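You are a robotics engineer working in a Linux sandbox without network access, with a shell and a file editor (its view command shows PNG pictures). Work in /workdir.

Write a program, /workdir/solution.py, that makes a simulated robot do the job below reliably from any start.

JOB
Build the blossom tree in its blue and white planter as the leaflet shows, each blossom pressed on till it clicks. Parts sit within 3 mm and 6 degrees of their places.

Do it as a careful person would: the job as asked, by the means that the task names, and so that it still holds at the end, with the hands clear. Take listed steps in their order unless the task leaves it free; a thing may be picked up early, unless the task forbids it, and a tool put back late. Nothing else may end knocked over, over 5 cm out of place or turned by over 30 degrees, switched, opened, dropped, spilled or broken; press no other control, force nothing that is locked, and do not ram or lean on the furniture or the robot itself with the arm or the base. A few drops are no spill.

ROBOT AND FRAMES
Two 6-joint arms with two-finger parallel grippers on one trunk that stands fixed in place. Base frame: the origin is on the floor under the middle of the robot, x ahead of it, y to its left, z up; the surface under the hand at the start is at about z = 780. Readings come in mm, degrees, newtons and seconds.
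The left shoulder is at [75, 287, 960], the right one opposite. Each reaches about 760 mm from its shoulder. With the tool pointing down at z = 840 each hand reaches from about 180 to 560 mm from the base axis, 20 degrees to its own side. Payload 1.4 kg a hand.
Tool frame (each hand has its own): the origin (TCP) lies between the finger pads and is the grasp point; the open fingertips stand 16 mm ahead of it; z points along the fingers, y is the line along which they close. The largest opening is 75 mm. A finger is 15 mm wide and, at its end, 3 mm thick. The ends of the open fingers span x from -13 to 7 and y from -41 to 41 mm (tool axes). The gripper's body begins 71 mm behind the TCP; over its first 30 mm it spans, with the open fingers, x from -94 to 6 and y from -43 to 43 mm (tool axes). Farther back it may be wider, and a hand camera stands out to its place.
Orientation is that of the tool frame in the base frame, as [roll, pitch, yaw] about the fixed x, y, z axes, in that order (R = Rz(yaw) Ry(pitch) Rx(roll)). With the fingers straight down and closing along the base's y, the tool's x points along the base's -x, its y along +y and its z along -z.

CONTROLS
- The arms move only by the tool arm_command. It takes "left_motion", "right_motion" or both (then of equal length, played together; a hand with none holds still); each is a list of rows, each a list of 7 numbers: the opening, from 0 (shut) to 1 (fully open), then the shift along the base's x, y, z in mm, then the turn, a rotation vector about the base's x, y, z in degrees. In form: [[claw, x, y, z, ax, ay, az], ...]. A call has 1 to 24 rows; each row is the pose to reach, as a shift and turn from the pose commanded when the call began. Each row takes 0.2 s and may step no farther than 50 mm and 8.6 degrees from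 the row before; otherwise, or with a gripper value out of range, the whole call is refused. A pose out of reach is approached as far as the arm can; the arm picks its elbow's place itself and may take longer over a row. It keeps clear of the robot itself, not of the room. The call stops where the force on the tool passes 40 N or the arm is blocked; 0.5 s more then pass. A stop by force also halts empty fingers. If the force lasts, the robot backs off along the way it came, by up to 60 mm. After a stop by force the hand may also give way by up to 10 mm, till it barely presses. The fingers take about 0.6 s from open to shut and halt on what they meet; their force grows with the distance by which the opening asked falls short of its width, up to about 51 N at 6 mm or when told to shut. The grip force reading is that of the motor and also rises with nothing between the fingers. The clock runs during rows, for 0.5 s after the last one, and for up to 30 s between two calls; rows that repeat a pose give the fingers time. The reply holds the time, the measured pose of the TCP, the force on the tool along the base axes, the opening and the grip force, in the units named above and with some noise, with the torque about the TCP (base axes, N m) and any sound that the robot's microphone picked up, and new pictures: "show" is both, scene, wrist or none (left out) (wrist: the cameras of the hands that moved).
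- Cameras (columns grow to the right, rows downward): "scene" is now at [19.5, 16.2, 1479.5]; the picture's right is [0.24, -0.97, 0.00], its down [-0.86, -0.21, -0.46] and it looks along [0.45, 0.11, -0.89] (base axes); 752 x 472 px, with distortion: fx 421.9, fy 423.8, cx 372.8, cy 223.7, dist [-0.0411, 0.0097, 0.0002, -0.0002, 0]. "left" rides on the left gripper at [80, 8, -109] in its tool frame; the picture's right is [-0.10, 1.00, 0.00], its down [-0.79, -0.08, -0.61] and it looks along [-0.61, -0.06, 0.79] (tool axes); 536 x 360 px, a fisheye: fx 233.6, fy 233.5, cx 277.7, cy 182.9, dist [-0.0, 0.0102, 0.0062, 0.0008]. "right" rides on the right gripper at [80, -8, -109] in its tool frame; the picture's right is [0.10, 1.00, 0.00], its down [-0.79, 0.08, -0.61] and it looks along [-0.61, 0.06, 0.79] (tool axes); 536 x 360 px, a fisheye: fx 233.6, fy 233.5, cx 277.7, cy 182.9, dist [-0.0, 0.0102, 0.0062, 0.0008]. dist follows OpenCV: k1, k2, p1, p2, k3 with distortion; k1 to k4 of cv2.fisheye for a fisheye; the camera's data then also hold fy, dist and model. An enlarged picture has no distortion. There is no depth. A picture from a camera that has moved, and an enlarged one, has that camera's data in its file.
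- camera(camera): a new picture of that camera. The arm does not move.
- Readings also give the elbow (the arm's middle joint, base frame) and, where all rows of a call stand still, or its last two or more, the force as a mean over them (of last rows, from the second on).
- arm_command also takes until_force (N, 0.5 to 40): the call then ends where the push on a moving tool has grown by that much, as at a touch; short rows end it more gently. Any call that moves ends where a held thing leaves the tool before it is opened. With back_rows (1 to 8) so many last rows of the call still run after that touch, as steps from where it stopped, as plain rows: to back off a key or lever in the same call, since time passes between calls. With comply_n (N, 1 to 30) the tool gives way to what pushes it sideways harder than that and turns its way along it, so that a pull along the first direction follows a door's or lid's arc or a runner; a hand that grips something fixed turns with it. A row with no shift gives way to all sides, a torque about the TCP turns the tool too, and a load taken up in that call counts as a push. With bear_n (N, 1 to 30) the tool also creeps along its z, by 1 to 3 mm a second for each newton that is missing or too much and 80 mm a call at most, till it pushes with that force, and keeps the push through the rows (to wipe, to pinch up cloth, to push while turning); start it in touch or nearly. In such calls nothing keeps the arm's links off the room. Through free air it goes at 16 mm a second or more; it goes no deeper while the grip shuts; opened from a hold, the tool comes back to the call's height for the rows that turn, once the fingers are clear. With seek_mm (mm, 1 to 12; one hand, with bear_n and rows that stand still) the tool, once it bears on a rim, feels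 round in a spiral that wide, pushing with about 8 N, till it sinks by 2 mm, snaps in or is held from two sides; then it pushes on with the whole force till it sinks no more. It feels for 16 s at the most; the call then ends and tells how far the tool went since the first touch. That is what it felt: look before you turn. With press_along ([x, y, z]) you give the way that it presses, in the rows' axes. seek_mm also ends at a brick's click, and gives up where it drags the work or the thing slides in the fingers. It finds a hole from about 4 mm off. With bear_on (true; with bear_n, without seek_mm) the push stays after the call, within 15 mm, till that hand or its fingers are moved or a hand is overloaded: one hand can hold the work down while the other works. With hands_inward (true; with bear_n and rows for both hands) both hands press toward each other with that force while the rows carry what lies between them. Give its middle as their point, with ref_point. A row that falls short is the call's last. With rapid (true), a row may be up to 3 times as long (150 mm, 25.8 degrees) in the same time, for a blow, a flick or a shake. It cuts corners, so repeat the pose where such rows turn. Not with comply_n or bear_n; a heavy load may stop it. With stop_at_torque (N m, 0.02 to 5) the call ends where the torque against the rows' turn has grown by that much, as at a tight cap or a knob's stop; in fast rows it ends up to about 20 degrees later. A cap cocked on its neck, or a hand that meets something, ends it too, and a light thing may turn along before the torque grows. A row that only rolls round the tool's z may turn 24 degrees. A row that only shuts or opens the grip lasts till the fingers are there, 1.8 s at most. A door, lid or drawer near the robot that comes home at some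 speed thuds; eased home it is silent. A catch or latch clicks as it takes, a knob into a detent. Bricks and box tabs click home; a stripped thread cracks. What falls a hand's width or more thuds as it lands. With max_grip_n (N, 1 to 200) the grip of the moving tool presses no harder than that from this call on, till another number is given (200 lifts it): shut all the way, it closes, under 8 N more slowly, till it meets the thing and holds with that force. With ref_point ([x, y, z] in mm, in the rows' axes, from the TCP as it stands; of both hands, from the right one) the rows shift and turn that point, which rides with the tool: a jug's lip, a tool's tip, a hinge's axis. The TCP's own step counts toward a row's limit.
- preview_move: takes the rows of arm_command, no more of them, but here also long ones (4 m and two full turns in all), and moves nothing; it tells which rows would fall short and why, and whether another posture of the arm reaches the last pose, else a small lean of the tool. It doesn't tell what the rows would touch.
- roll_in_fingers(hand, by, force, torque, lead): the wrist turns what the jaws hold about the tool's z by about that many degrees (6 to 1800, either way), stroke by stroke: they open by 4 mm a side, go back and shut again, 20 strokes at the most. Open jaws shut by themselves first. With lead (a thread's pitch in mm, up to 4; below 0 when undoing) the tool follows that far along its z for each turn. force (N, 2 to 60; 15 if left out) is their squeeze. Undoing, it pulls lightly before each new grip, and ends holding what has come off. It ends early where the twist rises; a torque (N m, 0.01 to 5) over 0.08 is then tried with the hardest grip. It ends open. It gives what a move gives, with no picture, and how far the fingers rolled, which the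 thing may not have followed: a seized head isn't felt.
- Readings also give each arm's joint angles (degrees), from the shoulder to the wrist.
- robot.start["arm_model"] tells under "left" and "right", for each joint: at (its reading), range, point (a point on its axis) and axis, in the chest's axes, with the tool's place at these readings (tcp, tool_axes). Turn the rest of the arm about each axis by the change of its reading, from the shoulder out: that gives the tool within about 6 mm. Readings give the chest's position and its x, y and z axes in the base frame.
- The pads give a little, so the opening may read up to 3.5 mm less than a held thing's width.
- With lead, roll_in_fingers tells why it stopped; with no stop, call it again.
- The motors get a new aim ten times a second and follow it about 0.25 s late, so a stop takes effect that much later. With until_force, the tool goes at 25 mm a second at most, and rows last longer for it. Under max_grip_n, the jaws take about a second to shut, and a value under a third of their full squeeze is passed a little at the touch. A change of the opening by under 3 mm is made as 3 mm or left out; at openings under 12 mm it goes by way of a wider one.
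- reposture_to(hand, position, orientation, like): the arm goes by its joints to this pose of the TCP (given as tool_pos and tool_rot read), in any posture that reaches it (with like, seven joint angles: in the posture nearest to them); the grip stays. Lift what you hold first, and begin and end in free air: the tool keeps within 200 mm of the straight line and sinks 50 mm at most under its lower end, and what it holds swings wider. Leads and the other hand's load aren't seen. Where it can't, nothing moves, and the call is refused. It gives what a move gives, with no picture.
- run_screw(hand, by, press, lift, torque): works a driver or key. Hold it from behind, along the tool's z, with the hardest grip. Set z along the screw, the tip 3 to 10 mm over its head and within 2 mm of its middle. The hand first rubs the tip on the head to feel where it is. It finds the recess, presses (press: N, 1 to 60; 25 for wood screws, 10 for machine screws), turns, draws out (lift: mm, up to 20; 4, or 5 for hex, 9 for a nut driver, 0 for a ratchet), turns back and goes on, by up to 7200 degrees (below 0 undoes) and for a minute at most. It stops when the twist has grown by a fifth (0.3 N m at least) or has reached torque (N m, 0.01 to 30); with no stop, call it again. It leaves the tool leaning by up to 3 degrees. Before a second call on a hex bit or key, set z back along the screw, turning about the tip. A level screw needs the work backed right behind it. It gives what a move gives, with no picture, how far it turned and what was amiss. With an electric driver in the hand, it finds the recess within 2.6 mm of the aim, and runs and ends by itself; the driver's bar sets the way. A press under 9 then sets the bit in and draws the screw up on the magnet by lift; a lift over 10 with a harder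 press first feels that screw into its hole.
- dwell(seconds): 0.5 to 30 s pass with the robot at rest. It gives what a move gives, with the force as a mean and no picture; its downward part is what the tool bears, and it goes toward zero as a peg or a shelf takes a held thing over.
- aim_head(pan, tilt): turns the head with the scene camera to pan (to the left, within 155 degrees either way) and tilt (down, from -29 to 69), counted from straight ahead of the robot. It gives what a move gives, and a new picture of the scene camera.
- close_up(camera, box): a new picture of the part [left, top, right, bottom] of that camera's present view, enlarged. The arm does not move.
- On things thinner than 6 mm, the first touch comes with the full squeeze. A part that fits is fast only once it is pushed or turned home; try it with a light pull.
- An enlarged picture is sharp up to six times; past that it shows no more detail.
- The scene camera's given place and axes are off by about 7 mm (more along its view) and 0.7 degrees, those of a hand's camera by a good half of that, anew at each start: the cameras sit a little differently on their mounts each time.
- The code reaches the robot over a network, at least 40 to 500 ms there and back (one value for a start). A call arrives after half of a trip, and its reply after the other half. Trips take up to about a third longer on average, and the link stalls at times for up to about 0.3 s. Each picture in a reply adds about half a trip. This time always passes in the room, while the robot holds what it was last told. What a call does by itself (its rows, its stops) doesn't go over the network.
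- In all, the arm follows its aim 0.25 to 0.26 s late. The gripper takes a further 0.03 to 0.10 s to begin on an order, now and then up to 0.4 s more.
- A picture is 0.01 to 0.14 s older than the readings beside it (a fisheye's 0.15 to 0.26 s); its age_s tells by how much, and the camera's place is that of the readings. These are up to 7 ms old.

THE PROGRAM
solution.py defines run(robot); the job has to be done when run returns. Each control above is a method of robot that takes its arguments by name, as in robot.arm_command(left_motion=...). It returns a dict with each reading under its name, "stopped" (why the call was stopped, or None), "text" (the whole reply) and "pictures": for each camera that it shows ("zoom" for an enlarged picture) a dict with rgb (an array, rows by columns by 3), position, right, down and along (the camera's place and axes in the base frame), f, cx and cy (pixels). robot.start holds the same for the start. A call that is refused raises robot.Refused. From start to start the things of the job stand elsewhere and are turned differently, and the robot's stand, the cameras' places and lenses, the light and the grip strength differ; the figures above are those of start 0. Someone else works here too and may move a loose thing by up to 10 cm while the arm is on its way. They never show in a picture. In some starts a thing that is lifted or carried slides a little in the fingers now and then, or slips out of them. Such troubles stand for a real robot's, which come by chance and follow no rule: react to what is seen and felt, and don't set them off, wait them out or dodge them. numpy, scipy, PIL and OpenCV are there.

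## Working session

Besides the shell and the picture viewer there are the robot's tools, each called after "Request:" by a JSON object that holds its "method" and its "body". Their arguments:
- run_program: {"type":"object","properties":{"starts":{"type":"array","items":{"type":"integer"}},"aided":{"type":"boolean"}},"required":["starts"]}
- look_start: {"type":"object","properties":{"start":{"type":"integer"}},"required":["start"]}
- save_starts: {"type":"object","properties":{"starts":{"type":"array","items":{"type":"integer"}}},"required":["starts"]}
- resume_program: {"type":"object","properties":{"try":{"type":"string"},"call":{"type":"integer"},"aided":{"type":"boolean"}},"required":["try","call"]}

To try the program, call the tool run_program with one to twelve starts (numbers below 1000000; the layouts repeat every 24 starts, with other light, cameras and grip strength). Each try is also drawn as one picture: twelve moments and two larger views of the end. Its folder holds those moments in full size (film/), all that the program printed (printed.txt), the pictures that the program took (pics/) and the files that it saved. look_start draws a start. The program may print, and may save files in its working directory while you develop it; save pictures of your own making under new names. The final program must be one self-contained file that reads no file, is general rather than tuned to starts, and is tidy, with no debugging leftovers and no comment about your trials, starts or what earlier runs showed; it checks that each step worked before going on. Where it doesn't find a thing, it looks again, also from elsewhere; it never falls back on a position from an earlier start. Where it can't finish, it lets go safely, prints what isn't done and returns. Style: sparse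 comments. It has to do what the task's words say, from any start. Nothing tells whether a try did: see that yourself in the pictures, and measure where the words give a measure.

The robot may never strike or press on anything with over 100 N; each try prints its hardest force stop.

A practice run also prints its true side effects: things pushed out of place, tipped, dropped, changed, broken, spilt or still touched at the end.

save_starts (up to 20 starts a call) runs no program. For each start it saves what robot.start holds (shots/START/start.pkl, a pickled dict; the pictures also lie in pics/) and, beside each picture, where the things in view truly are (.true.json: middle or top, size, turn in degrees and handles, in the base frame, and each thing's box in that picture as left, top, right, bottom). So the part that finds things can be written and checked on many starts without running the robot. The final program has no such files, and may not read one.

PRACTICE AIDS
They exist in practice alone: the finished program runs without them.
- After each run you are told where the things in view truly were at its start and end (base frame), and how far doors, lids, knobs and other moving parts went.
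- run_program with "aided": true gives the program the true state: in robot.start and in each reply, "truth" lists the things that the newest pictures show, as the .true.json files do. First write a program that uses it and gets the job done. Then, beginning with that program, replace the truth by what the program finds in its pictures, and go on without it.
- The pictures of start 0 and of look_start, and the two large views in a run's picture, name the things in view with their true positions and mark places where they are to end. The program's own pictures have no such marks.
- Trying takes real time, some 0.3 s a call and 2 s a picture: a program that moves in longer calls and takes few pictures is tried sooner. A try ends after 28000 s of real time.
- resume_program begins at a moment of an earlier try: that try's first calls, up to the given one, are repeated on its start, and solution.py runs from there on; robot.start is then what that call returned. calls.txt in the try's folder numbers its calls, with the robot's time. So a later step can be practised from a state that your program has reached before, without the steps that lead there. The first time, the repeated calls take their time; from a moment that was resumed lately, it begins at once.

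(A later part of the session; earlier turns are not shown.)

```bash
cd /workdir/dev; cat src/h_find*; cat src/z_dev*
```

```text
# ---------------------------------------------------------------- finding things

GOOD = 0.62
LOOKOUTS = [(10, 60), (40, 57), (-25, 57), (5, 69)]
ON_RACK = {TRUNK: (-20, 55), ENVELOPE: (100, 55), LONG: (-30, -45), SHORT: (35, -45)}
BLOB_AREA = {PLANTER: (1200, 14000), PLATE: (1500, 16000), TRUNK: (500, 7000), ENVELOPE: (200, 2200),
             LONG: (150, 2200), SHORT: (150, 2000), BLOSSOM: (90, 3000)}


def bottom(shape, pose):
    return apply(pose, shape.points)[:, 2].min()


@functools.cache
def ways_to_lie(shape):
    """Poses in which the part rests on a level at z = 0, other than upright; the firmest come first."""
    if shape is PLANTER:
        return []
    if shape is BLOSSOM:
        turns = [about(Y, -55), about(Y, 180)]
    else:
        volumes = [ConvexHull(piece).volume for piece in np.split(shape.points, shape.first[1:-1])]
        points = shape.points - np.average(shape.centres, 0, volumes)
        down = np.unique(ConvexHull(points).equations[:, :3].round(4), axis=0)
        height = (points @ down.T).max(0)
        firm = np.array([(points @ unit(ring(d, 0.3, d)).T).max(0).min() for d in down]) - height
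        lowest = height <= np.where(down @ down.T > 0.95, height, np.inf).min(1)
        down = [down[i] for i in np.argsort(-firm) if lowest[i] and firm[i] > 0.25 and down[i, 2] > -0.9]
        turns = [about(unit(np.cross(d, -UP)), np.degrees(np.arccos(-d[2]))) for d in down[:4]]
    return [frame(R, -bottom(shape, frame(R)) * UP) for R in turns]


def cocked(local):
    """Poses of a blossom that has tipped on the end of its pin."""
    return [frame(about(axis, 22) @ local[:3, :3], local[:3, 3] + 3 * UP) for axis in ring(0, 1, sides=6)]


def cover(view, bodies):
    mask = np.zeros(view.rgb.shape[:2], np.uint8)
    for body in bodies:
        local = apply(inv(view.pose) @ body.pose, body.shape.points)
        for piece in np.split(local, body.shape.first[1:-1]):
            if piece[:, 2].min() > 15:
                cv2.fillConvexPoly(mask, cv2.convexHull(view.pixels(piece).round().astype(np.int32)), 1)
    return cv2.dilate(mask, np.ones((5, 5), np.uint8)) > 0


def best_fit(view, thing, pose, scene, reach, maps):
    """Slides the thing on its level, up to reach mm from the pose, to where it suits the picture best."""
    trial = Body(pose, shape=thing.shape)
    middle = trial.middle
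    miss, score = find_shift(view, [trial], scene, reach * view.scale(middle), maps)
    return score, moved(pose, view.on_level(view.project(middle) + miss, middle[2]) - middle)


class Finder:
    def __init__(self, rig):
        self.rig, self.belief = rig, rig.belief

    def spots(self, view, thing):
        """Rays' points on the work area with the thing's colour that no known thing explains."""
        shape, rig = thing.shape, self.rig
        colour = shape.colours[0]
        known = [t for t in rig.scene if not t.rides_on(thing) and (t.shape.colours[0] in (colour, 'white', 'black') or not t.name)]
        mask = ((likeness(view.rgb, colour) > 0.4) & ~cover(view, known)).astype(np.uint8)
        count, labels = cv2.connectedComponents(cv2.dilate(mask, np.ones((3, 3), np.uint8)))
        found = []
        for label in range(1, count):
            uv = np.argwhere((labels == label) & (mask > 0))[:, ::-1]
            point = view.on_level(uv.mean(0), TABLE + (70 if shape is TRUNK else 20))
            area, (least, most) = len(uv) / view.scale(point) ** 2, BLOB_AREA[shape]
            if least < area < most and 130 < point[0] < 720 and abs(point[1]) < 620:
                found.append(point)
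        return found

    def guesses(self, view, thing, point, rests, step):
        """Scores and poses of the thing near the point, the best few for each way to rest, best first."""
        shape, maps, found = thing.shape, {}, []
        scene = [body for hand in self.rig.hands for body in hand.bodies]
        for rest in rests:
            fits = []
            for yaw in np.arange(0, 72 if shape is BLOSSOM and abs(rest[2, 2]) > 0.9 else 360, step):
                pose = spin(yaw) @ rest
                middle = apply(pose, shape.middle)
                pose = moved(pose, view.on_level(view.project(point), middle[2]) - middle)
                fits.append(best_fit(view, thing, pose, scene, 12 + 0.4 * shape.radius, maps))
            found += sorted(fits, key=lambda item: -item[0])[:3]
        return sorted(found, key=lambda item: -item[0])

    def settle(self, thing, pose):
        """Puts the thing into the belief afresh, resting at about this pose."""
        upright = tilt_of(pose) < 1
        height = 0.3 if upright and thing.shape in (PLANTER, PLATE, RACK) else 4
        lean = 0.3 if upright and thing.shape in (PLANTER, PLATE, RACK, BLOSSOM) else 2 if upright else 10
        thing.parent, thing.local = None, pose
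        self.belief.add(thing, [12, 12, height, lean, lean, 8])

    def identify(self, view, thing, point, rests):
        """Fits the thing to the picture near the point, in a pose that neither floats nor sinks."""
        saved, trials = self.belief.save(), []
        guesses = self.guesses(view, thing, point, rests, 12)
        others = [body for body in self.rig.scene if not body.rides_on(thing) and body.shape not in (RACK, PLATE)]
        for score, pose in guesses:
            if score > max(0.2, (0.8 if trials else 0.5) * guesses[0][0]) and len(trials) < 4:
                self.settle(thing, pose)
                support = self.belief.fit([view], [thing], self.rig.scene).get(thing, 0)
                seen = share_seen(view.pose[:3, 3], apply(thing.pose, thing.shape.skin[::5]), others)
                if support >= GOOD and seen > 0.35 and abs(bottom(thing.shape, thing.pose) - bottom(thing.shape, pose)) < 10:
                    trials.append((support + find_shift(view, [thing], self.rig.scene, 1)[1], self.belief.save()))
                self.belief.restore(saved)
        if trials:
            self.belief.restore(max(trials, key=lambda trial: trial[0])[1])
        return bool(trials)

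    def turn_planter(self, view, planter):
        """The rim looks the same both ways round; the dark hole tells which end is which."""
        marks = HOLE + SOIL * UP + box((-3, -3, 0), (3, 3, 0))
        light = [view.sample(view.project(apply(planter.pose @ spin(a), marks))[None]).mean() for a in (0, 180)]
        if light[1] < light[0]:
            self.settle(planter, planter.pose @ spin(180))
            self.belief.fit([view], [planter], self.rig.scene)
        return min(light) < 0.9 * max(light)

    def level_under(self, view, point, thing):
        """The height of the planter or rack where the ray through the point meets one, else that of the table."""
        eye, level = view.pose[:3, 3], TABLE
        for other in self.rig.things:
            if other.shape in (PLANTER, PLATE, RACK) and not other.rides_on(thing):
                back = inv(other.pose)
                t = other.shape.hits(apply(back, eye), unit(point - eye)[None] @ back[:3, :3].T).min()
                level = max(level, eye[2] + t * unit(point - eye)[2])
        return level

    def locate(self, thing, camera, whole):
        """Looks for a thing in a camera's whole picture, enlarging each likely spot."""
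        rig, shape, spots = self.rig, thing.shape, []
        if shape is STAND:
            return self.locate_stand(thing, whole)
        if thing.slot is None:
            self.belief.add(thing, [1] * 6)
        for point in self.spots(whole, thing):
            rests = [shift(0, 0, TABLE + RACK_TOP)] if shape in ON_RACK else []
            for level in {TABLE, self.level_under(whole, point, thing)} if thing in rig.things else [TABLE]:
                lying = [moved(rest, (level + 2) * UP) for rest in ways_to_lie(shape) if shape is not PLATE or thing in rig.things]
                rests += lying + [shift(0, 0, level + BOARD_TOP / 2 * (shape is BLOSSOM))] * (shape not in ON_RACK)
            score = self.guesses(whole, thing, point, rests, 24)[0][0]
            spots.append((score - (thing in rig.things) * norm(point - thing.middle) / 1500, point, rests))
        for _, point, rests in sorted(spots, key=lambda spot: -spot[0])[:4]:
            view = rig.zoom(camera, point, 1.2 * shape.radius + 25)
            if view and self.identify(view, thing, point, rests) and (shape is not PLANTER or self.turn_planter(view, thing)):
                if thing not in rig.things:
                    rig.things.append(thing)
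                return True
        return False

    def track(self, root, camera):
        """Follows the planter or the rack, with all that is on it, to where it was moved. Gives each part's support."""
        rig, start, maps, found = self.rig, root.local, {}, []
        group = [thing for thing in rig.things if thing.rides_on(root) and thing.shape is not RACK]
        view = group and rig.zoom(camera, root.middle, root.shape.radius + 110)
        if not view:
            return {}
        for yaw in range(-30, 31, 6):
            root.local = start @ spin(yaw)
            middle = np.mean([thing.middle for thing in group], 0)
            miss, score = find_shift(view, group, rig.scene, 125 * view.scale(middle), maps)
            found.append((score, moved(root.local, view.on_level(view.project(middle) + miss, middle[2]) - middle)))
        root.local = start
        saved = self.belief.save()
        self.settle(root, max(found, key=lambda item: item[0])[1])
        support = rig.look([camera], np.mean([thing.middle for thing in group], 0), root.shape.radius + 30, group)
        best = max(support.values(), default=0)
        if best < GOOD:
            self.belief.restore(saved)
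            return dict.fromkeys(group, 0)
        return support | {root: best}

    def recognise(self, thing, seats, camera):
        """Looks whether the thing sits in one of the seats."""
        rig, saved, trials = self.rig, self.belief.save(), []
        for place in {tuple(seat.pose[:3, 3].round()) for seat in seats}:
            view = rig.zoom(camera, vec(*place) + thing.shape.middle * UP, thing.shape.radius + 40)
            for seat in [seat for seat in seats if view and norm(seat.pose[:3, 3] - place) < 1]:
                self.seat(thing, seat)
                support = self.belief.fit([view], [t for t in rig.things if t.rides_on(thing.root)], rig.scene)
                trials.append((support.get(thing, 0), self.belief.save()))
                self.belief.restore(saved)
        support, state = max(trials, key=lambda trial: trial[0], default=(0, saved))
        self.belief.restore(state if support >= GOOD else saved)
        return support >= GOOD

    def seat(self, thing, seat):
        thing.parent, thing.local = seat.parent, seat.local
        self.belief.add(thing, [1, 1, 2, 3, 3, 3])

    def locate_stand(self, stand, view):
        """The leaflet's stand, from the print on its sheet."""
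        u, w = np.mgrid[-207:0:7, 5:297:7].reshape(2, -1)
        ink = np.any([(a < u) & (u < b) & (c < w) & (w < d) for a, b, c, d in PRINT], 0)
        grey = view.rgb.min(-1) + 5
        dark = cv2.GaussianBlur(1 - grey / cv2.morphologyEx(grey, cv2.MORPH_CLOSE, np.ones((35, 35))), (0, 0), 2)
        free = ~cover(view, [body for hand in self.rig.hands for body in hand.bodies])

        def likeness_at(pose):
            uv = view.project(apply(pose, np.c_[u, 0.468 * w - 97, 0.892 * w])).round().astype(int)
            seen = view.inside(uv)
            seen[seen] = free[uv[seen, 1], uv[seen, 0]]
            if seen.mean() < 0.3:
                return 0
            a, b = ink[seen] - ink[seen].mean(), dark[uv[seen, 1], uv[seen, 0]]
            return np.mean(a * b) / (a.std() * b.std() + 0.005) * seen.mean() ** 0.25

        pose = max((frame(about(UP, yaw), (x, y, TABLE)) for yaw in range(-102, -77, 6)
                    for x in range(250, 600, 12) for y in range(-700, -370, 12)), key=likeness_at)
        for step in (6, 4, 2, 2):
            pose = max((pose @ shift(x - 150, y, 0) @ spin(yaw / 2) @ shift(150, 0, 0)
                        for x, y, yaw in itertools.product((-step, 0, step), repeat=3)), key=likeness_at)
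        stand.local, found = pose, likeness_at(pose) > 0.48
        self.rig.things += [stand] * int(found)
        say('STAND', round(likeness_at(pose), 2))
        return found


# ---- development only
import pickle, os, time
from PIL import Image
np.set_printoptions(precision=2, suppress=True, linewidth=200)
DOWN = np.diag([-1., 1, -1])
class Dev:
    n = 0; log = []; pics = {}; robot = None; looks = 0; truth = {}; t = 0; out = None
def say(*a):
    if Dev.out is None: Dev.out = open('dev.txt', 'w')
    print(f'[{Dev.n}]', *a, file=Dev.out, flush=True)
import io, glob, json
G = globals()
def freeze(obj, path, robot=None):
    named = {id(v): k for k, v in G.items() if isinstance(v, (Shape, type)) and not k.startswith('_') and getattr(v, '__module__', __name__) == __name__}
    named.update({id(f): i for i, f in enumerate(FINGERS)})
    class P(pickle.Pickler):
        def persistent_id(self, o):
            if id(o) in named: return ('g', named[id(o)])
            if o is Dev.robot and o is not None: return ('robot',)
            if isinstance(o, np.ndarray) and o.ndim == 3 and o.dtype == np.float32 and o.size > 1e5: return ('pic', Dev.pics.get(float(o[::37, ::41].sum(dtype=np.float64))), o.shape)
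    with open(path, 'wb') as f: P(f).dump(obj)
def thaw(path, robot=None):
    files = sorted(glob.glob(os.path.dirname(path) + '/pics/*.png'))
    seen = {}
    class U(pickle.Unpickler):
        def persistent_load(self, k):
            if k[0] == 'g': return FINGERS[k[1]] if isinstance(k[1], int) else G[k[1]]
            if k[0] == 'robot': return robot
            if robot is None and k[1] is not None:
                for f in files[max(0, k[1] - 3):k[1] + 4] + files[::-1]:
                    a = np.array(Image.open(f).convert('RGB')).astype(np.float32)
                    if float(a[::37, ::41].sum(dtype=np.float64)) == keys[k[1]]: return a
            return np.zeros(k[2], np.float32)
    keys = {v: k for k, v in pickle.load(open(os.path.dirname(path) + '/pics.pkl', 'rb')).items()}
    return U(open(path, 'rb')).load()
def note_pictures(r):
    for p in (r.get('pictures') or {}).values():
        Dev.pics.setdefault(float(np.asarray(p['rgb'], np.float32)[::37, ::41].sum(dtype=np.float64)), len(Dev.pics))
        pickle.dump(Dev.pics, open('pics.pkl', 'wb'))
_init = Rig.__init__
def init(self, robot):
    Dev.robot = robot; note_pictures(robot.start); Dev.truth = robot.start.get('truth'); _init(self, robot)
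Rig.__init__ = init
def draw(view, things, scene, gamma=.8):
    im = np.ascontiguousarray((255 * (view.rgb / 255) ** gamma).astype(np.uint8))
    for t in things:
        e = Edges(view, t, scene, 1.5)
        if not e.count: continue
        m, w = e.match(.7)
        for p, ww in zip(e.uv, w):
            cv2.circle(im, tuple((p * 16).round().astype(int)), 14, (0, 255, 255) if ww > .15 else (255, 0, 255), -1, cv2.LINE_AA, 4)
    return im
_call, _fit, _follow = Rig.call, Belief.fit, Rig.follow
def call(self, name, **kw):
    r = _call(self, name, **kw); Dev.n += 1; note_pictures(r)
    if r.get('truth'):
        Dev.truth = r['truth']
    Dev.log.append(dict(n=Dev.n, call=name, kw=kw, **{k: v for k, v in r.items() if k != 'pictures'}))
    for l in r['text'].split('\n'):
        if any(w in l.lower() for w in ('heard', 'out of reach')): say('HEARD', l)
    if r['stopped']: say('STOP', r['stopped'])
    return r
def fit(self, views, things, scene):
    before = {t: t.local for t in things}; t0 = time.process_time()
    freeze((self, views, things, scene), f'F{Dev.looks+1:03d}.pk')
    r = _fit(self, views, things, scene); Dev.looks += 1
    say(f'look{Dev.looks} {time.process_time()-t0:.1f}s', ' '.join(f'{t.name}:{s:.2f}' + ('' if t.slot is None else '(%.1f,%.1f)' % tuple(norm(gap(t.local, before[t]).reshape(2, 3)))) for t, s in r.items()))
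    for i, v in enumerate(views):
        im = draw(v, things, scene); cv2.putText(im, f'{Dev.looks} c{Dev.n}', (3, 16), 0, .6, (255, 0, 255), 2)
        Image.fromarray(im).save(f'L{Dev.looks:03d}_{i}.jpg', quality=88)
    return r
def follow(self, hand, path):
    q0 = hand.q; _follow(self, hand, path)
    Dev.log[-1]['move'] = (hand.side, q0, path[-1], hand.q, hand.aim, hand.sense, hand.learnt.copy(), hand.held and hand.held.name)
Rig.call, Belief.fit, Rig.follow = call, fit, follow
def dump(): pickle.dump(Dev.log, open('log.pkl', 'wb'))
NAMES = {'planter': PLANTER, 'moss plate': PLATE, 'tree trunk': TRUNK, 'lucky envelope': ENVELOPE, 'long branch': LONG, 'short branch': SHORT, 'blossom': BLOSSOM, 'branch rack': RACK, 'blossom tree leaflet': STAND}
def compare(rig, only=None):
    T = Dev.truth['things'] if isinstance(Dev.truth, dict) else Dev.truth or []
    o = []
    for b in only or rig.things:
        c = [t for t in T if NAMES.get(t['name']) is b.shape]
        if not c: continue
        t = min(c, key=lambda t: norm(b.middle - t['centre'])); dy = wrap(yaw_of(b.pose) - t['yaw'])
        if b.shape is BLOSSOM: dy = (dy + 36) % 72 - 36
        o.append('%s(%.0f,%.0f,%.0f|%.0f,%.0f/%d)' % (b.name[:5], *(b.middle - t['centre']), dy, tilt_of(b.pose), t['tilt']))
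    return ' '.join(o)
def from_truth(rig):
    out = {}
    for t in Dev.truth['things'] if isinstance(Dev.truth, dict) else Dev.truth:
        s = NAMES.get(t['name'])
        if s is None: continue
        T = frame(about(UP, t['yaw']), t['centre']) @ frame(p=-s.middle)
        b = Body(T, None, s, t['name']); rig.things.append(b); out.setdefault(t['name'], []).append(b)
        if s in (RACK, STAND): continue
        flat = s in (PLANTER, PLATE, BLOSSOM)
        if flat: b.local[2, 3] = 788 if 785 < T[2, 3] < 792 else 780
        rig.belief.add(b, [8, 8, .3, .3, .3, 3] if flat else [8, 8, 1, 2, 2, 3])
    return out
def mark(job, *more):
    freeze((job, more), f'C{Dev.n:03d}.pk'); say('CHECKPOINT', Dev.n)
_run = run
def main(robot): _run(robot)
def run(robot):
    try: main(robot)
    finally: dump()
```

```bash
cd /workdir/dev; cat src/f_rig*; cat src/b_parts*
```

```text
# ---------------------------------------------------------------- hands, cameras and plain moves

OPEN = 75.0
POOR = 0.4
LEADS = np.array([[-0.5, 0.26, -0.43, -0.72, -0.74, -0.67], [0.5, 0.23, 0.75, 0.57, 0.74, 0.62]])
LEADS_BY_LEVER = np.array([[0, -4.4, -2.5, -4.2, 0, 0], [0, 2.2, 0, 4.7, 0, 0]])
RUN_UP = vec(0.7, 1.4, 1.5, 1.8, 1.8, 1.5)
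STIFFNESS = vec(80, 80, 80, 10, 10, 10)
SHOULDER, PITCH = np.eye(6)[[1, 3]]
PARK = vec(-20, -20, 100, 50, 90, 0)


class Trouble(Exception):
    """A step did not work."""


def paced(start, end, rows):
    """Evenly eased steps from start (left out) to end."""
    part = (1 - np.cos(np.pi * np.arange(1, rows + 1) / rows)) / 2
    return start + part[:, None] * (end - start)


class Camera(Body):
    """A camera on its mount; lens is its whole picture, for aiming enlargements."""

    def __init__(self, name, picture, parent, mount_as_read):
        super().__init__(inv(mount_as_read) @ camera_pose(picture), parent, name=name)
        self.nominal, self.mount_as_read = self.local, mount_as_read
        self.lens = self.view(picture)

    def view(self, picture):
        return View(picture, self, self.mount_as_read @ self.nominal)


class Hand:
    def __init__(self, start, side, belief):
        self.side, self.belief, self.arm = side, belief, Arm(start, side)
        self.tool = belief.add(Tool(self.arm), [1.5] * 6 + [Tool.SLACK] * 6)
        self.fingers = [Body(parent=self.tool, shape=shape, name='finger') for shape in FINGERS]
        self.palm = Body(parent=self.tool, shape=PALM)
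        self.limbs = [Body(shape=Shape(30.0, plain=limb((*a, 48), (*b, 48))))
                      for a, b in zip(self.arm.points[1:4], self.arm.points[2:5])]
        self.held = self.camera = None
        self.read(start)
        self.camera = Camera(side, start['pictures'][side], self.tool, self.arm.tool(self.q))
        belief.add(self.camera, [3, 3, 5, 0.3, 0.3, 0.3])
        self.aim, self.opening, self.gape = self.q, min(self.width, OPEN), 0.0
        self.sense, self.learnt, self.trust = np.zeros(6), np.zeros((2, 6)), np.zeros((2, 6))

    def read(self, reply):
        """Takes in the readings; the finer tool position sharpens the rounded joint angles."""
        q = np.array(reply[self.side + '_joint angles'])[JOINTS]
        place = self.arm.tool(q)[:3, 3]
        rows = self.arm.twists(q, place)[:3]
        self.q = q + rows.T @ np.linalg.solve(rows @ rows.T + 1.5 * np.eye(3), reply[self.side + '_tool_pos'] - place)
        self.width = reply[self.side + '_gripper_width']
        self.force = np.array(reply[self.side + '_wrist_force'])
        self.belief.drive(self.tool, self.q)
        for finger, sign in zip(self.fingers, (1, -1)):
            finger.local = shift(0, sign * self.width / 2, 0)
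        for body, link in zip(self.limbs, self.arm.links(self.q)[1:]):
            body.local = link
        if self.camera:
            self.camera.mount_as_read = self.arm.tool(self.q)

    @property
    def pose(self):
        return self.tool.pose

    @property
    def bodies(self):
        return self.fingers + [self.palm] + self.limbs

    def exact_posture(self, pose):
        """The readings at which the tool truly has this pose."""
        return self.arm.solve(pose) - self.tool.offset

    def overbent(self, q):
        return np.nan_to_num(q[..., 3] - np.clip(q[..., 3], self.arm.low[3] + 3, self.arm.high[3] - 3))

    def posture(self, pose):
        """The exact posture or, where the wrist cannot bend or the arm stretch so far, one that leans about the same point."""
        for _ in range(5):
            q = self.exact_posture(pose)
            lean = 0.6 * self.overbent(q) + np.where(q[..., 2] > 20, 0, 1.5)
            if not lean.any():
                break
            axis = unit(np.cross(self.arm.wrist_at(pose) - self.arm.points[0], UP))
            pose = frame(about(axis, lean) @ pose[..., :3, :3], pose[..., :3, 3])
        return q

    def reached(self, q):
        return self.arm.tool(q + self.tool.offset)

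    def levers(self, q, point):
        """Torque (N m) on each joint for a newton along each base axis at the point."""
        return np.degrees(self.arm.twists(q, point)[:3].T) / 1000

    def lead(self, q, sense):
        """How far the aim must lie ahead of each joint, for friction and weight, as it runs in the sense or rests."""
        lever = np.abs(self.levers(q, apply(self.arm.tool(q), (-30, 0, -100)))[:, 2])
        back, forth = LEADS + LEADS_BY_LEVER * lever + self.learnt
        return (back + forth) / 2 + sense * (forth - back) / 2

    def learn(self, goal):
        """Corrects the leads by how far the joints ended from the goal of a steady run."""
        used = (self.sense > 0).astype(int), np.arange(6)
        self.learnt[used] -= 0.45 * np.clip(self.q - goal, -1.2, 1.2) / (1 + self.trust[used])
        self.trust[used] = np.minimum(self.trust[used] + 0.5, 1)

    def burden(self, goal, point):
        """The weight at the point that would keep the joints as far from the goal as they are."""
        give = np.degrees(self.levers(self.q, point)[:, 2] / STIFFNESS)
        return (goal - self.q) @ give / (give @ give)


class Rig:
    """The robot, the belief and the known things around."""

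    def __init__(self, robot):
        self.robot, self.belief, self.things = robot, Belief(), []
        self.snapped, self.gaze = False, None
        start = robot.start
        self.hands = [Hand(start, side, self.belief) for side in ('left', 'right')]
        neck = camera_pose(start['pictures']['scene'])
        self.head = Camera('scene', start['pictures']['scene'], Body(neck), neck)
        self.belief.add(self.head, [6, 6, 8, 0.6, 0.6, 0.6])

    @property
    def scene(self):
        return self.things + [body for hand in self.hands for body in hand.bodies]

    def other(self, hand):
        return self.hands[hand is self.hands[0]]

    def call(self, name, **arguments):
        try:
            reply = getattr(self.robot, name)(**arguments)
        except self.robot.Refused as refusal:
            raise Trouble(f'{name} was refused: {refusal}') from None
        self.snapped |= 'snap' in str(reply.get('heard'))
        if 'left_tool_pos' in reply:
            for hand in self.hands:
                hand.read(reply)
        return reply

    def aim_head(self, pan, tilt):
        picture = self.call('aim_head', pan=pan, tilt=tilt)['pictures']['scene']
        self.head.parent.local = self.head.mount_as_read = camera_pose(picture)
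        self.belief.loosen(self.head, [0.5, 0.5, 0.5, 0.1, 0.1, 0.1])
        self.head.lens, self.gaze = self.head.view(picture), (pan, tilt)
        return self.head.lens

    def glance(self, camera):
        return camera.view(self.call('camera', camera=camera.name)['pictures'][camera.name])

    def zoom(self, camera, point, radius):
        """An enlarged picture of a ball around the point, or None where that is out of view."""
        lens = camera.lens
        uv = lens.project(point)
        if not lens.inside(uv, 5):
            return None
        half = np.clip(lens.f[1] * np.arctan(radius / norm(point - lens.pose[:3, 3])), lens.size[1] / 12, 165)
        half = half * (np.ones(2) if lens.fisheye else lens.size / lens.size[1])
        uv = np.clip(uv, half, lens.size - half)
        reply = self.call('close_up', camera=camera.name, box=np.r_[uv - half, uv + half].round(1).tolist())
        return camera.view(reply['pictures']['zoom'])

    def look(self, cameras, point, radius, things):
        views = [view for view in (self.zoom(camera, point, radius) for camera in cameras) if view]
        return self.belief.fit(views, things, self.scene)

    def calibrate(self, hand):
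        """Finds where the hand's camera sits on its mount, from how it sees the fingers."""
        view, saved, trials = self.zoom(hand.camera, hand.pose[:3, 3], 65), self.belief.save(), []
        for offset in itertools.product((-2, 2), (-3, 3), (-7, 0, 7)):
            hand.camera.local = hand.camera.nominal @ shift(*offset)
            support = self.belief.refine([(view, finger) for finger in hand.fingers], self.scene)
            trials.append((sum(support.values()), self.belief.save()))
            self.belief.restore(saved)
        support, state = max(trials, key=lambda trial: trial[0])
        self.belief.restore(state if support > 2.5 * POOR else saved)
        say('CAMERA', round(support, 2), (inv(hand.camera.nominal) @ hand.camera.local)[:3, 3])

    def play(self, hand, aims, **options):
        """Sends the arm's aim through these postures, in steps that a row allows."""
        path = [hand.aim]
        for aim in np.clip(aims, hand.arm.low + 0.5, hand.arm.high - 0.5):
            probes = hand.arm.tool(np.linspace(path[-1], aim, 9))
            steps = 8 * gap(probes[1:], probes[:-1])
            count = int(max(norm(steps[:, :3]).max() / 44, norm(steps[:, 3:]).max() / 7.5)) + 1
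            path.extend(np.linspace(path[-1], aim, count + 1)[1:])
        for first in range(1, len(path), 24):
            part = np.array(path[first:first + 24])
            rows = np.c_[np.full(len(part), hand.opening / OPEN), gap(hand.arm.tool(part), hand.arm.tool(hand.aim))]
            reply = self.call('arm_command', **{hand.side + '_motion': rows.round(4).tolist()}, **options)
            hand.aim = part[-1]
            if reply['stopped'] or 'out of reach' in reply['text']:
                hand.aim, hand.sense = hand.q, np.zeros(6)
                raise Trouble(f'the {hand.side} arm stopped: {reply["stopped"] or "out of reach"}')

    def anchor(self, hand):
        """Sets the arm's aim anew, in free air; an arm that has turned over is parked."""
        q = hand.q if np.abs(hand.arm.solve(hand.arm.tool(hand.q)) - hand.q).max() < 5 else PARK
        pose = hand.arm.tool(q)
        self.call('reposture_to', hand=hand.side, position=pose[:3, 3].tolist(), like=np.insert(q, 2, 0).tolist(),
                  orientation=Rotation.from_matrix(pose[:3, :3]).as_euler('xyz', degrees=True).tolist())
        hand.aim, hand.sense = hand.arm.solve(pose), np.zeros(6)

    def follow(self, hand, path):
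        """Moves through postures, each joint's aim leading it."""
        if not np.isfinite(path).all():
            raise Trouble(f'the {hand.side} arm cannot reach that far')
        kept = np.exp(-np.abs(path[-1] - hand.q).max() / 15)
        hand.learnt, hand.trust = hand.learnt * (0.25 + 0.75 * kept), hand.trust * kept
        senses, moving = [], np.abs(path - hand.q).max(0) > 0.05
        for step in np.diff(np.vstack([hand.q, path]), axis=0):
            hand.sense = np.where(np.abs(step) > 0.01, np.sign(step), hand.sense)
            senses.append(hand.sense * moving)
        aims = path + hand.lead(path[-1], np.array(senses))
        self.play(hand, [*aims, aims[-1], aims[-1], path[-1] + hand.lead(path[-1], 0)])

    def swing(self, hand, *postures, pace=35):
        """Moves by the joints through the postures, at about pace mm a row."""
        path = [hand.q]
        for q in postures:
            step = gap(hand.arm.tool(q), hand.arm.tool(path[-1]))
            length = max(norm(step[:3]), 6 * norm(step[3:]), 5 * np.abs(q - path[-1]).max())
            path.extend(paced(path[-1], q, int(1.3 * length / pace) + 3))
        self.follow(hand, np.array(path[1:]))

    def slide(self, hand, pose, pace=12):
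        """Moves the tool along a straight line."""
        start, step = hand.pose, gap(pose, hand.pose)
        steps = paced(0, step, int(1.3 * max(norm(step[:3]), 6 * norm(step[3:])) / pace) + 3)
        self.follow(hand, hand.posture(frame(turn(steps[:, 3:]) @ start[:3, :3], start[:3, 3] + steps[:, :3])))

    def approach(self, hand, pose, point, away):
        """Comes to the pose from about the point's shift away, so that every joint ends a steady run, as it can be repeated."""
        goal = hand.posture(pose)
        if not np.isfinite(goal).all():
            raise Trouble(f'the {hand.side} arm cannot reach that far')
        runs = np.stack(np.meshgrid(*[[-1.7, -1, 1, 1.7]] * 6), -1).reshape(-1, 6) * RUN_UP
        shifts = runs @ hand.arm.twists(goal, point)[:3].T
        along = shifts @ unit(away)
        cost = 3 * norm(shifts - along[:, None] * unit(away)) + np.abs(along - norm(away)) + norm(runs)
        run = runs[np.argmin(cost + 30 * (runs[:, 1] > 0) + 30 * (hand.arm.room(goal + runs) < 1.5) + 2 * (runs * hand.sense > 0).sum(1))]
        back = paced(hand.q, goal + run, int(np.abs((goal + run - hand.q) / RUN_UP).max() / 1.5) + 3)
        self.follow(hand, np.vstack([back, back[-1:], np.linspace(goal + run, goal, 8)[1:]]))
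        hand.learn(goal)

    def push(self, hand, point, force):
        """Pushes with the force at the point, from where the arm stands."""
        strained = np.degrees(hand.levers(hand.q, point) @ force / STIFFNESS)
        hand.sense, share = np.sign(strained), vec(0.4, 0.7, 1, 1, 1)[:, None]
        self.play(hand, hand.q + share * strained + hand.lead(hand.q, 0.7 * share * np.clip(strained, -1, 1)))

    def relax(self, hand):
        self.play(hand, [hand.q + hand.lead(hand.q, 0)] * 2)

    def jaws(self, hand, opening, **options):
        hand.opening = float(np.clip(opening, 0, OPEN))
        self.play(hand, [hand.aim] * 3, **options)


# ---------------------------------------------------------------- models of the parts and of the gripper

def twig_ends(pins):
    return [lathe(x, y, [(z - 7.1, 3.0), (z - 3.0, 5.2), (z, 5.2)]) for x, y, z in pins]


def pin_pieces(pins):
    return [lathe(x, y, [(z, 2.0), (z + 5.2, 2.0), (z + 6.7, 1.6), (z + 7.7, 0.7)]) for x, y, z in pins]


def socket_piece(x, y, z):
    return np.vstack([box((-7.6, -7.6, -16.6), (7.6, 7.6, 0)), box((-5, -5, -23.7), (5, 5, -16.6))]) + (x, y, z)


def branch_shape(main, twig, pins):
    stub = lathe(0, 0, [(0, 7.6), (16.5, 6.9)])
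    return Shape(brown=[stub] + limb(*main) + limb(*twig) + twig_ends(pins), gold=pin_pieces(pins),
                 plain=[box((-4, -4, -BRANCH_PEG), (4, 4, 0))])


def finger_shape(side):
    sections = [(16, -1.9, 3.4, 0.2, 2.1, 0.5, 0.4, 1, 1), (13, -6.1, 7, 0, 3.6, 1.1, 1.4, 1.9, 2),
                (0, -18.3, 6.3, 0.1, 6, 3, 1.4, 3.4, 4.6), (-18, -35.1, 6.1, 1.3, 11.6, 3.7, 1.9, 4.1, 8.6),
                (-40, -58.4, 5.1, 2.4, 21.8, 5.8, 1.7, 8, 18.2), (-62, -61, 6.1, 3.2, 29.1, 5, 3.1, 20, 23.6)]
    rings = [np.array([[x0, y0, z], [x1, y0, z], [x0 + c0, y1, z], [x1 - c1, y1, z], [x0, y0 + e0, z], [x1, y0 + e1, z]])
             for z, x0, x1, y0, y1, c0, c1, e0, e1 in sections]
    pieces = [np.vstack(pair) * (1, side, 1) for pair in zip(rings, rings[1:])]
    return Shape(5.0, 0.6, black=pieces[:-1], plain=[pieces[-1], box((-96, 4, -66), (-55, 35, -41)) * (1, side, 1)])


SOIL, RIM, MOSS = 46.0, 52.0, 8.0
TRUNK_PEG, BRANCH_PEG, PIN = 28.0, 15.5, 7.7
RACK_TOP, BOARD_TOP = 38.0, 8.0
HOLE, SLOT, STONE = vec(-25, 0, 0), vec(42, -27, 0), vec(14.8, 9.4, 0)
SOCKETS = [vec(-46, 0, 55.5), vec(64, 0, 83.8)]
TRUNK_PINS = [vec(-18, 0, 122.2), vec(28, 0, 140.2)]
LONG_PINS = [vec(-72, 0, 36), vec(-26, -20, 48)]
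SHORT_PINS = [vec(48.2, 3.8, 34), vec(8.2, -32.2, 33.8)]
STEM = [(0.7, 0, 10, 12.6), (-2.9, 0, 28.2, 11.5), (7.4, 0, 53.7, 9.7), (20, 0, 80.6, 7.7), (19.1, 0, 108, 5.9),
        (28.2, 0, 134.7, 3.9)]
TRUNK_ARMS = [[(-4.8, 0, 22.2, 7.9), (-27.1, 0, 26.4, 6.7), (-46.1, 0, 33.1, 5.5)],
              [(8.9, 0, 52, 6.9), (37.1, 0, 54.4, 6.3), (64.5, 0, 61.3, 5.5)]]
TRUNK_TWIG = [(21.6, 0, 93.5, 5.1), (-3.9, 0, 103.3, 3.8), (-18, 0, 116.5, 3)]
LONG_LIMB = [(3.8, 0, 11.4, 6.1), (-22.1, 0, 24.1, 5.2), (-48.9, 3.8, 22.3, 4.3), (-72.1, -0.3, 30.2, 3.5)]
SHORT_LIMB = [(-4.1, -0.5, 11.5, 6.3), (24.6, 4, 21.2, 4.7), (48.3, 3.8, 28.1, 3.5)]
LONG_TWIG = [(-21.8, 1.4, 23.2, 5.3), (-24.2, -12, 31, 3.5), (-26, -20.1, 42.3, 3)]
SHORT_TWIG = [(2.5, 0.1, 13.4, 4.4), (6.2, -17.9, 18.7, 3.8), (8.3, -32.3, 27.7, 3)]

PLANTER = Shape(
    8.0,
    blue=[box((*low, RIM - 4.8), (*high, RIM)) for low, high in (
        ((-77, -52), (77, -42.6)), ((-77, 42.6), (77, 52)), ((-77, -52), (-67.3, 52)), ((67.3, -52), (77, 52)))],
    plain=[box((-75, -50, 0), (75, 50, SOIL - 1))])
PLATE = Shape(
    8.0,
    green=[box((*low, 0), (*high, MOSS)) for low, high in (
        ((-66, -41), (-33.5, 41)), ((-16.5, -22.8), (66, 41)), ((-66, 8.5), (66, 41)), ((-66, -41), (26.3, -8.5)),
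        ((-66, -41), (66, -31.2)), ((57.7, -41), (66, 41)), ((-66, -22.8), (66, -8.5)))],
    grey=[lathe(*STONE[:2], [(MOSS, 12.5), (20, 13.2), (31, 12.6), (37, 10), (41, 4)])])
TRUNK = Shape(
    brown=[lathe(0, 0, [(0, 18.1), (13.3, 13.1)])] + limb(*STEM) + limb(*TRUNK_TWIG) + limb(*TRUNK_ARMS[0]) + limb(*TRUNK_ARMS[1])
    + [socket_piece(*at) for at in SOCKETS] + twig_ends(TRUNK_PINS),
    gold=pin_pieces(TRUNK_PINS), plain=[box((-7, -7, -TRUNK_PEG), (7, 7, 0))])
ENVELOPE = Shape(red=[box((-14, -2.5, 0), (14, 2.5, 56))])
LONG = branch_shape(LONG_LIMB, LONG_TWIG, LONG_PINS)
SHORT = branch_shape(SHORT_LIMB, SHORT_TWIG, SHORT_PINS)
BLOSSOM = Shape(
    4.0,
    yellow=list(apply(spin(72 * np.arange(5)) @ frame(about(Y, -7.7), (9.25, 0, 15.5)), egg((7.37, 6.95, 3.84)))),
    orange=[egg((4.05, 4.05, 3.2)) + (0, 0, 17.6)], green=[lathe(0, 0, [(0, 5.64), (14, 7.37)])])
RACK = Shape(50.0, plain=[box((-130, -100, 0), (130, 100, 8)), box((-52, 33, 0), (127, 77, RACK_TOP)),
                          box((-57, -67, 0), (62, -23, RACK_TOP)), box((80, 41, 0), (120, 69, 48))])
STAND = Shape(100.0, margin=6.0,
              white=[np.vstack([box((-210, -97, 0), (210, -92, 3)), box((-210, 42, 262), (210, 47, 265))])],
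              plain=[np.vstack([box((-210, -92, 0), (210, -84, 1)), box((-210, 45, 260), (210, 53, 262))]),
                     np.vstack([box((-170, -92, 0), (170, 97, 1)), box((-170, 45, 260), (170, 97, 262))]),
                     box((-210, -92, 0), (210, 97, 5))])
# The dark patches on the leaflet's left half: from and to along its width, from and to along its height.
PRINT = [(-204, 7, 278, 298), (-204, -193, 247, 270), (-131, -91, 247, 270), (-197, -109, 170, 218), (-91, -20, 195, 226),
         (-202, -188, 116, 141), (-100, -86, 116, 141), (-172, -108, 18, 56), (-72, -10, 18, 56), (-160, -140, 56, 90)]
BACKDROP = Shape(300.0, plain=[box((0, -900, 0), (400, 900, 72))])

DEPTH = {PLATE: RIM - SOIL, TRUNK: TRUNK_PEG, ENVELOPE: 16.0, LONG: BRANCH_PEG, SHORT: BRANCH_PEG, BLOSSOM: PIN}

# A seated part's play: sideways, up and down, in lean and in yaw.
PLAY = {PLATE: (0.8, 0.4, 0.3, 0.8), TRUNK: (0.5, 0.4, 1.5, 1.5), ENVELOPE: (0.7, 0.6, 3, 1.5), LONG: (0.5, 0.5, 2.5, 2),
        SHORT: (0.5, 0.5, 2.5, 2), BLOSSOM: (0.2, 0.3, 0.7, 3)}

FINGERS = [finger_shape(1), finger_shape(-1)]
PALM = Shape(8.0, plain=[box((-94, -46, -90), (7, 46, -61)), lathe(-44, 0, [(-200, 30), (-88, 30)]),
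                          box((-94, -20, -114), (-60, 20, -85)), box((70, -21, -131), (98, 21, -101))]
             + limb((-20, 0, -120, 10), (80, 0, -117, 12)))
```

```bash
cd /workdir; grep -E "PLAN|TROUBLE|FOUND|REVIEW|DISLODGE|ASIDE|STOP" runs/037_start45/dev.txt | cut -c1-170 | head -70; cat dev/tb.py dev/ov.py
```

```text
[7] FOUND leaflet leafl(4,3,-0|0,0/0)
[8] FOUND planter plant(6,-2,-0|-0,0/0)
[9] FOUND moss plate moss (6,1,-1|-1,1/0)
[10] FOUND trunk trunk(7,1,1|-0,0/0)
[12] FOUND blossom bloss(9,0,-1|-0,0/0)
[13] FOUND blossom bloss(6,1,0|1,56/57)
[14] FOUND blossom bloss(6,2,1|0,0/0)
[15] FOUND blossom bloss(8,0,-1|-1,0/0)
[16] FOUND blossom bloss(7,1,-2|-0,0/0)
[17] FOUND blossom bloss(7,-0,-2|-1,0/0)
[17] PLAN moss plate right 0.4 28 [16.77  6.   28.95] [-0.17  0.3  -0.94] goal
[162] TROUBLE the moss plate does not go into its place
[167] PLAN moss plate right 1.8 26.4 [16.18  4.2  30.44] [-0.13  0.31 -0.94] goal
[206] ASIDE [ 520.36 -116.72  790.48] ('right', np.float64(2.5))
[225] PLAN trunk left 1.3 10.0 [ 19.12  -2.94 123.86] [ 0.42  0.38 -0.82] goal
[359] PLAN envelope left 2.8 28 [ 0.   -8.52 52.52] [ 0.    0.82 -0.57] goal
[396] PLAN long branch left 0.6 10.4 [-27.28 -24.79  54.27] [ 0.09  0.33 -0.94] goal
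[461] PLAN short branch right 1.5 10.4 [ 12.61 -36.61  39.09] [-0.35  0.35 -0.87] goal
[537] TROUBLE the short branch is not where it was expected
[547] REVIEW planter ['short branch'] 
[550] FOUND short branch short(5,3,2|-1,92/92)
[550] TROUBLE there is no way to grip the short branch
[552] FOUND short branch short(5,3,2|-1,92/92)
[552] TROUBLE there is no way to grip the short branch
[554] FOUND short branch short(6,3,2|-0,92/92)
[554] TROUBLE there is no way to grip the short branch
[556] FOUND short branch short(6,3,2|-1,92/92)
[556] TROUBLE there is no way to grip the short branch
[558] FOUND short branch short(7,3,2|-1,92/92)
[558] TROUBLE there is no way to grip the short branch
[565] FOUND short branch short(6,6,3|-1,92/92)
[566] TROUBLE there is no way to grip the short branch
[568] FOUND short branch short(7,3,3|-1,92/92)
[568] TROUBLE there is no way to grip the short branch
[570] FOUND short branch short(7,4,4|-1,92/92)
[570] TROUBLE there is no way to grip the short branch
[572] FOUND short branch short(8,4,3|-1,92/92)
[572] TROUBLE there is no way to grip the short branch
[574] FOUND short branch short(8,4,3|-1,92/92)
[574] TROUBLE there is no way to grip the short branch
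[576] FOUND short branch short(9,4,3|-1,92/92)
[576] TROUBLE there is no way to grip the short branch
[578] FOUND short branch short(9,4,3|-1,92/92)
[578] TROUBLE there is no way to grip the short branch
[580] FOUND short branch short(9,4,4|-1,92/92)
[580] TROUBLE there is no way to grip the short branch
[582] FOUND short branch short(10,4,2|-1,92/92)
[582] TROUBLE there is no way to grip the short branch
[584] FOUND short branch short(11,4,2|-1,92/92)
[584] TROUBLE there is no way to grip the short branch
from dv2 import *
# tb.py RUN:START name a b : true places of things of that name as they change
L=log_of(sys.argv[1]); name=sys.argv[2]; a,b=map(int,sys.argv[3:5]); seen=[]
for e in L:
    T=e.get('truth')
    if not T: continue
    T=T['things'] if isinstance(T,dict) else T
    for t in T:
        if name in t['name'] and (name!='blossom' or t['name']==name):
            c=np.array(t['centre'])
            if all(norm(c-s)>4 for s in seen):
                seen.append(c)
                if a<=e['n']<=b and (c[2]<830 or len(sys.argv)>5): print(e['n'],t['name'],c,t.get('yaw'),t.get('tilt'))
import sys,glob,numpy as np,cv2
from PIL import Image
r=sys.argv[1].split(':')
run=sorted(glob.glob(f'/workdir/runs/{int(r[0]):03d}_'+('start'+r[1] if r[1:] else '*')))[0]; cols=int(sys.argv[2]); sc=float(sys.argv[3])
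fs=[]
for a in sys.argv[4:]:
    if a[0]=='p': fs+=sorted(glob.glob(f'{run}/pics/{int(a[1:]):03d}_*.png'))
    elif a[0]=='f': fs+=[sorted(glob.glob(f'{run}/film/*'))[int(a[1:])]]
    else:
        n,*i=a.split('_'); fs+=sorted(glob.glob(f'{run}/L{int(n):03d}_{i[0] if i else "*"}.jpg'))
ims=[np.array(Image.open(f).convert('RGB')) for f in fs]
if os:=__import__('os').environ.get('SQ'): ims=[i[:,(i.shape[1]-min(536,i.shape[1]))//2:][:,:536] for i in ims]
ims=[cv2.resize(i,None,fx=sc,fy=sc,interpolation=cv2.INTER_AREA) for i in ims]
h=max(i.shape[0] for i in ims);w=max(i.shape[1] for i in ims)
ims=[np.pad(i,((0,h-i.shape[0]),(0,w-i.shape[1]),(0,0))) for i in ims]
while len(ims)%cols: ims.append(ims[0]*0)
Image.fromarray(np.vstack([np.hstack(ims[i:i+cols]) for i in range(0,len(ims),cols)])).save('/workdir/dev/m.png')
```

```bash
cd /workdir; awk -F'[][]' '$2>=461 && $2<=547' runs/037_start45/dev.txt | cut -c1-190 | head -80; cd dev; python3 tb.py 37:45 "short" 440 600 1
```

```text
[461] look133 1.7s planter:0.93(0.2,0.0) moss plate:0.89(0.1,0.1) trunk:0.96(0.4,0.3) envelope:1.00(0.2,0.4) long branch:0.97(0.5,3.4) finger:0.94 finger:0.91 short branch:0.73(0.1,0.0)
[461] left [-0.51  0.28  0.03 -0.15 -2.76 -0.09]
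[461] CHECKPOINT 461
[461] CHECKPOINT 461
[461] PLAN short branch right 1.5 10.4 [ 12.61 -36.61  39.09] [-0.35  0.35 -0.87] goal
[466] look134 0.3s short branch:0.98(0.2,0.1) finger:0.88 finger:0.71
[469] look135 0.3s short branch:0.98(0.0,0.0) finger:0.89 finger:0.93
[470] grasp err [-5.45  1.2  -4.36]
[471] grasp err [-0.1   0.14 -0.54]
[472] width 9.5 10.4
[474] look136 0.1s short branch:0.90(3.4,0.9)
[475] lifted 11 -2.5 9.5 burden -0.3
[476] lifted 33.5 -4.1 9.5 burden -0.3
[479] look137 0.1s short branch:0.80(5.0,6.6)
[479] look138 0.1s short branch:0.90(5.4,7.1)
[483] look139 0.8s planter:0.93(0.2,0.1) moss plate:0.91(0.1,0.1) trunk:0.94(0.3,0.2) envelope:1.00(0.1,0.4) long branch:1.00(0.1,0.1) short branch:0.95(0.3,0.2)
[483] head insight 0.15
[485] spotter [ 24.47  -2.94 125.74  -2.96  56.43 -62.42] 0.92
[488] look140 0.6s planter:0.95(0.3,0.1) moss plate:0.89(0.1,0.1) trunk:0.95(0.2,0.1) envelope:1.00(0.1,0.1) long branch:1.00(0.0,0.0) short branch:0.93(0.2,0.0)
[491] look141 0.6s planter:0.96(0.1,0.0) moss plate:0.84(0.1,0.0) trunk:0.95(0.1,0.1) envelope:1.00(0.1,0.1) long branch:0.99(0.0,0.1) short branch:0.92(0.1,0.0)
[491] hover [ 0.78 -0.55] [ 0.22 -0.69] 5.5
[492] hover [ 1.45 -0.64] [ 1.45 -0.64] 2.7
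[493] hover [-0.59  0.18] [-0.59  0.18] 2.5
[494] PECK [-0.84  0.14 -1.95] [1.3 2.1 0.8]
[496] look142 0.6s planter:0.96(0.0,0.0) moss plate:0.84(0.0,0.1) trunk:0.97(0.1,0.1) envelope:1.00(0.1,0.1) long branch:1.00(0.0,0.0) short branch:0.96(0.2,0.1)
[496] seen [-0.49  0.31 -1.71] [-0.25  0.62 -0.11]
[499] look143 0.7s planter:0.96(0.0,0.0) moss plate:0.87(0.1,0.0) trunk:0.96(0.1,0.1) envelope:1.00(0.0,0.1) long branch:1.00(0.0,0.0) short branch:0.92(1.3,0.3)
[502] look144 0.6s planter:0.96(0.0,0.0) moss plate:0.84(0.1,0.1) trunk:0.96(0.1,0.0) envelope:1.00(0.0,0.0) long branch:0.96(0.0,0.0) short branch:0.89(0.7,0.1)
[502] hover [-0.26 -0.29] [-0.11 -0.7 ] 4.2
[503] hover [ 0.98 -0.42] [ 0.98 -0.42] 6.2
[506] look145 0.6s planter:0.96(0.0,0.0) moss plate:0.84(0.0,0.1) trunk:0.96(0.0,0.0) envelope:1.00(0.0,0.1) long branch:0.97(0.0,0.0) short branch:0.95(0.3,0.2)
[506] hover [0.19 0.09] [-0.01 -0.04] 4.3
[507] PECK [-0.07 -0.47 -2.24] [-1.4 -1.   0.3]
[509] look146 0.6s planter:0.96(0.0,0.0) moss plate:0.86(0.0,0.0) trunk:0.98(0.1,0.0) envelope:1.00(0.0,0.1) long branch:1.00(0.0,0.0) short branch:0.96(0.3,0.2)
[509] seen [ 0.1  -0.13 -1.96] [-0.72  0.56  0.12]
[512] look147 0.5s planter:0.96(0.0,0.0) moss plate:0.88(0.0,0.0) trunk:0.96(0.0,0.1) envelope:1.00(0.0,0.0) long branch:0.99(0.0,0.0) short branch:0.93(0.1,0.1)
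[515] look148 0.6s planter:0.96(0.0,0.0) moss plate:0.86(0.0,0.0) trunk:0.96(0.0,0.0) envelope:1.00(0.0,0.0) long branch:0.99(0.0,0.0) short branch:0.91(0.1,0.0)
[515] hover [ 0.28 -0.01] [0.57 0.28] 5.1
[516] hover [0.34 0.45] [0.34 0.45] 3.9
[517] PECK [-0.45  1.12 -0.69] [-5.7 -2.9 -2.8]
[519] look149 1.0s planter:0.96(0.1,0.0) moss plate:0.88(0.0,0.0) trunk:0.95(0.2,0.5) envelope:0.98(0.0,0.0) long branch:1.00(0.0,0.0) short branch:0.86(1.1,0.2)
[519] seen [ 0.24 -0.58 -2.67] [-0.74  0.64 -0.53]
[523] look150 0.6s planter:0.97(0.0,0.1) moss plate:0.83(0.0,0.1) trunk:0.96(0.2,1.8) envelope:1.00(0.1,0.0) long branch:1.00(0.0,0.0) short branch:0.96(0.3,1.4)
[523] sunk [ 1.83  1.49 13.49  0.46 -3.14 -1.68] [-1.9 -1.2 -0.5]
[528] look151 0.7s planter:1.00(0.0,0.0) moss plate:0.87(0.0,0.0) trunk:0.94(0.0,0.8) envelope:1.00(0.0,0.0) long branch:0.97(0.0,0.0) short branch:0.93(0.8,1.0)
[528] sunk [ 9.26 -3.49 13.6   0.68 -3.17 -1.5 ] [-1.3 -0.4 -0.8]
[533] look152 1.2s planter:1.00(0.0,0.2) moss plate:0.86(0.0,0.0) trunk:0.69(0.2,3.7) envelope:1.00(0.1,0.0) long branch:0.00(0.0,0.0) short branch:0.94(0.4,0.3)
[533] look153 0.6s planter:0.99(0.1,0.1) moss plate:0.85(0.1,0.0) trunk:0.96(0.3,5.5) envelope:0.98(0.0,0.0) long branch:0.97(0.1,0.1) short branch:0.96(0.6,0.4)
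[533] sunk [12.43  3.4  -0.09  0.69 -0.88  6.29] [2.5 0.7 1.6]
[537] look154 1.4s planter:0.95(0.1,0.1) moss plate:0.84(0.1,0.2) trunk:0.93(0.5,1.0) envelope:0.99(0.1,0.1) long branch:0.94(0.2,0.1) short branch:0.00(0.0,0.0) finger:0.83 finger:0.64
[537] look155 1.4s planter:0.95(0.1,0.1) moss plate:0.84(0.1,0.2) trunk:0.93(0.5,1.0) envelope:0.99(0.1,0.1) long branch:0.94(0.2,0.1) short branch:0.00(0.0,0.0) finger:0.83 finger:0.64
[537] look156 1.4s planter:0.95(0.7,0.2) moss plate:0.85(0.1,0.2) trunk:0.93(0.4,2.2) envelope:1.00(0.1,0.1) long branch:0.95(0.2,0.1) short branch:0.00(0.0,0.0) finger:0.84 finger:0.64
[537] look157 1.2s planter:0.95(0.1,0.1) moss plate:0.85(0.1,0.2) trunk:0.93(0.5,1.0) envelope:0.99(0.1,0.1) long branch:0.94(0.2,0.1) short branch:0.00(0.0,0.0) finger:0.84 finger:0.62
[537] TROUBLE the short branch is not where it was expected
[542] CHECKPOINT 542
[547] look158 0.6s planter:0.96(0.4,0.2) moss plate:0.89(0.1,0.0) trunk:0.95(0.2,0.1) envelope:0.96(0.1,0.1) long branch:0.97(0.0,0.1) short branch:0.00(0.0,0.0)
[547] REVIEW planter ['short branch'] 
475 short branch [372. 197. 843.] -96.0 3
476 short branch [373. 201. 867.] -95.0 12
480 short branch [494. -64. 982.] -90.0 3
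481 short branch [497. -62. 972.] -90.0 2
486 short branch [495. -65. 963.] -90.0 1
489 short branch [495. -65. 953.] -90.0 1
494 short branch [496. -65. 946.] -90.0 0
518 short branch [498. -63. 949.] -89.0 1
520 short branch [500. -65. 944.] -89.0 3
524 short branch [505. -68. 944.] -90.0 4
529 short branch [516. -63. 946.] -88.0 6
530 short branch [504. -62. 932.] -87.0 2
534 short branch [ 530. -105.  805.] -122.0 92
```

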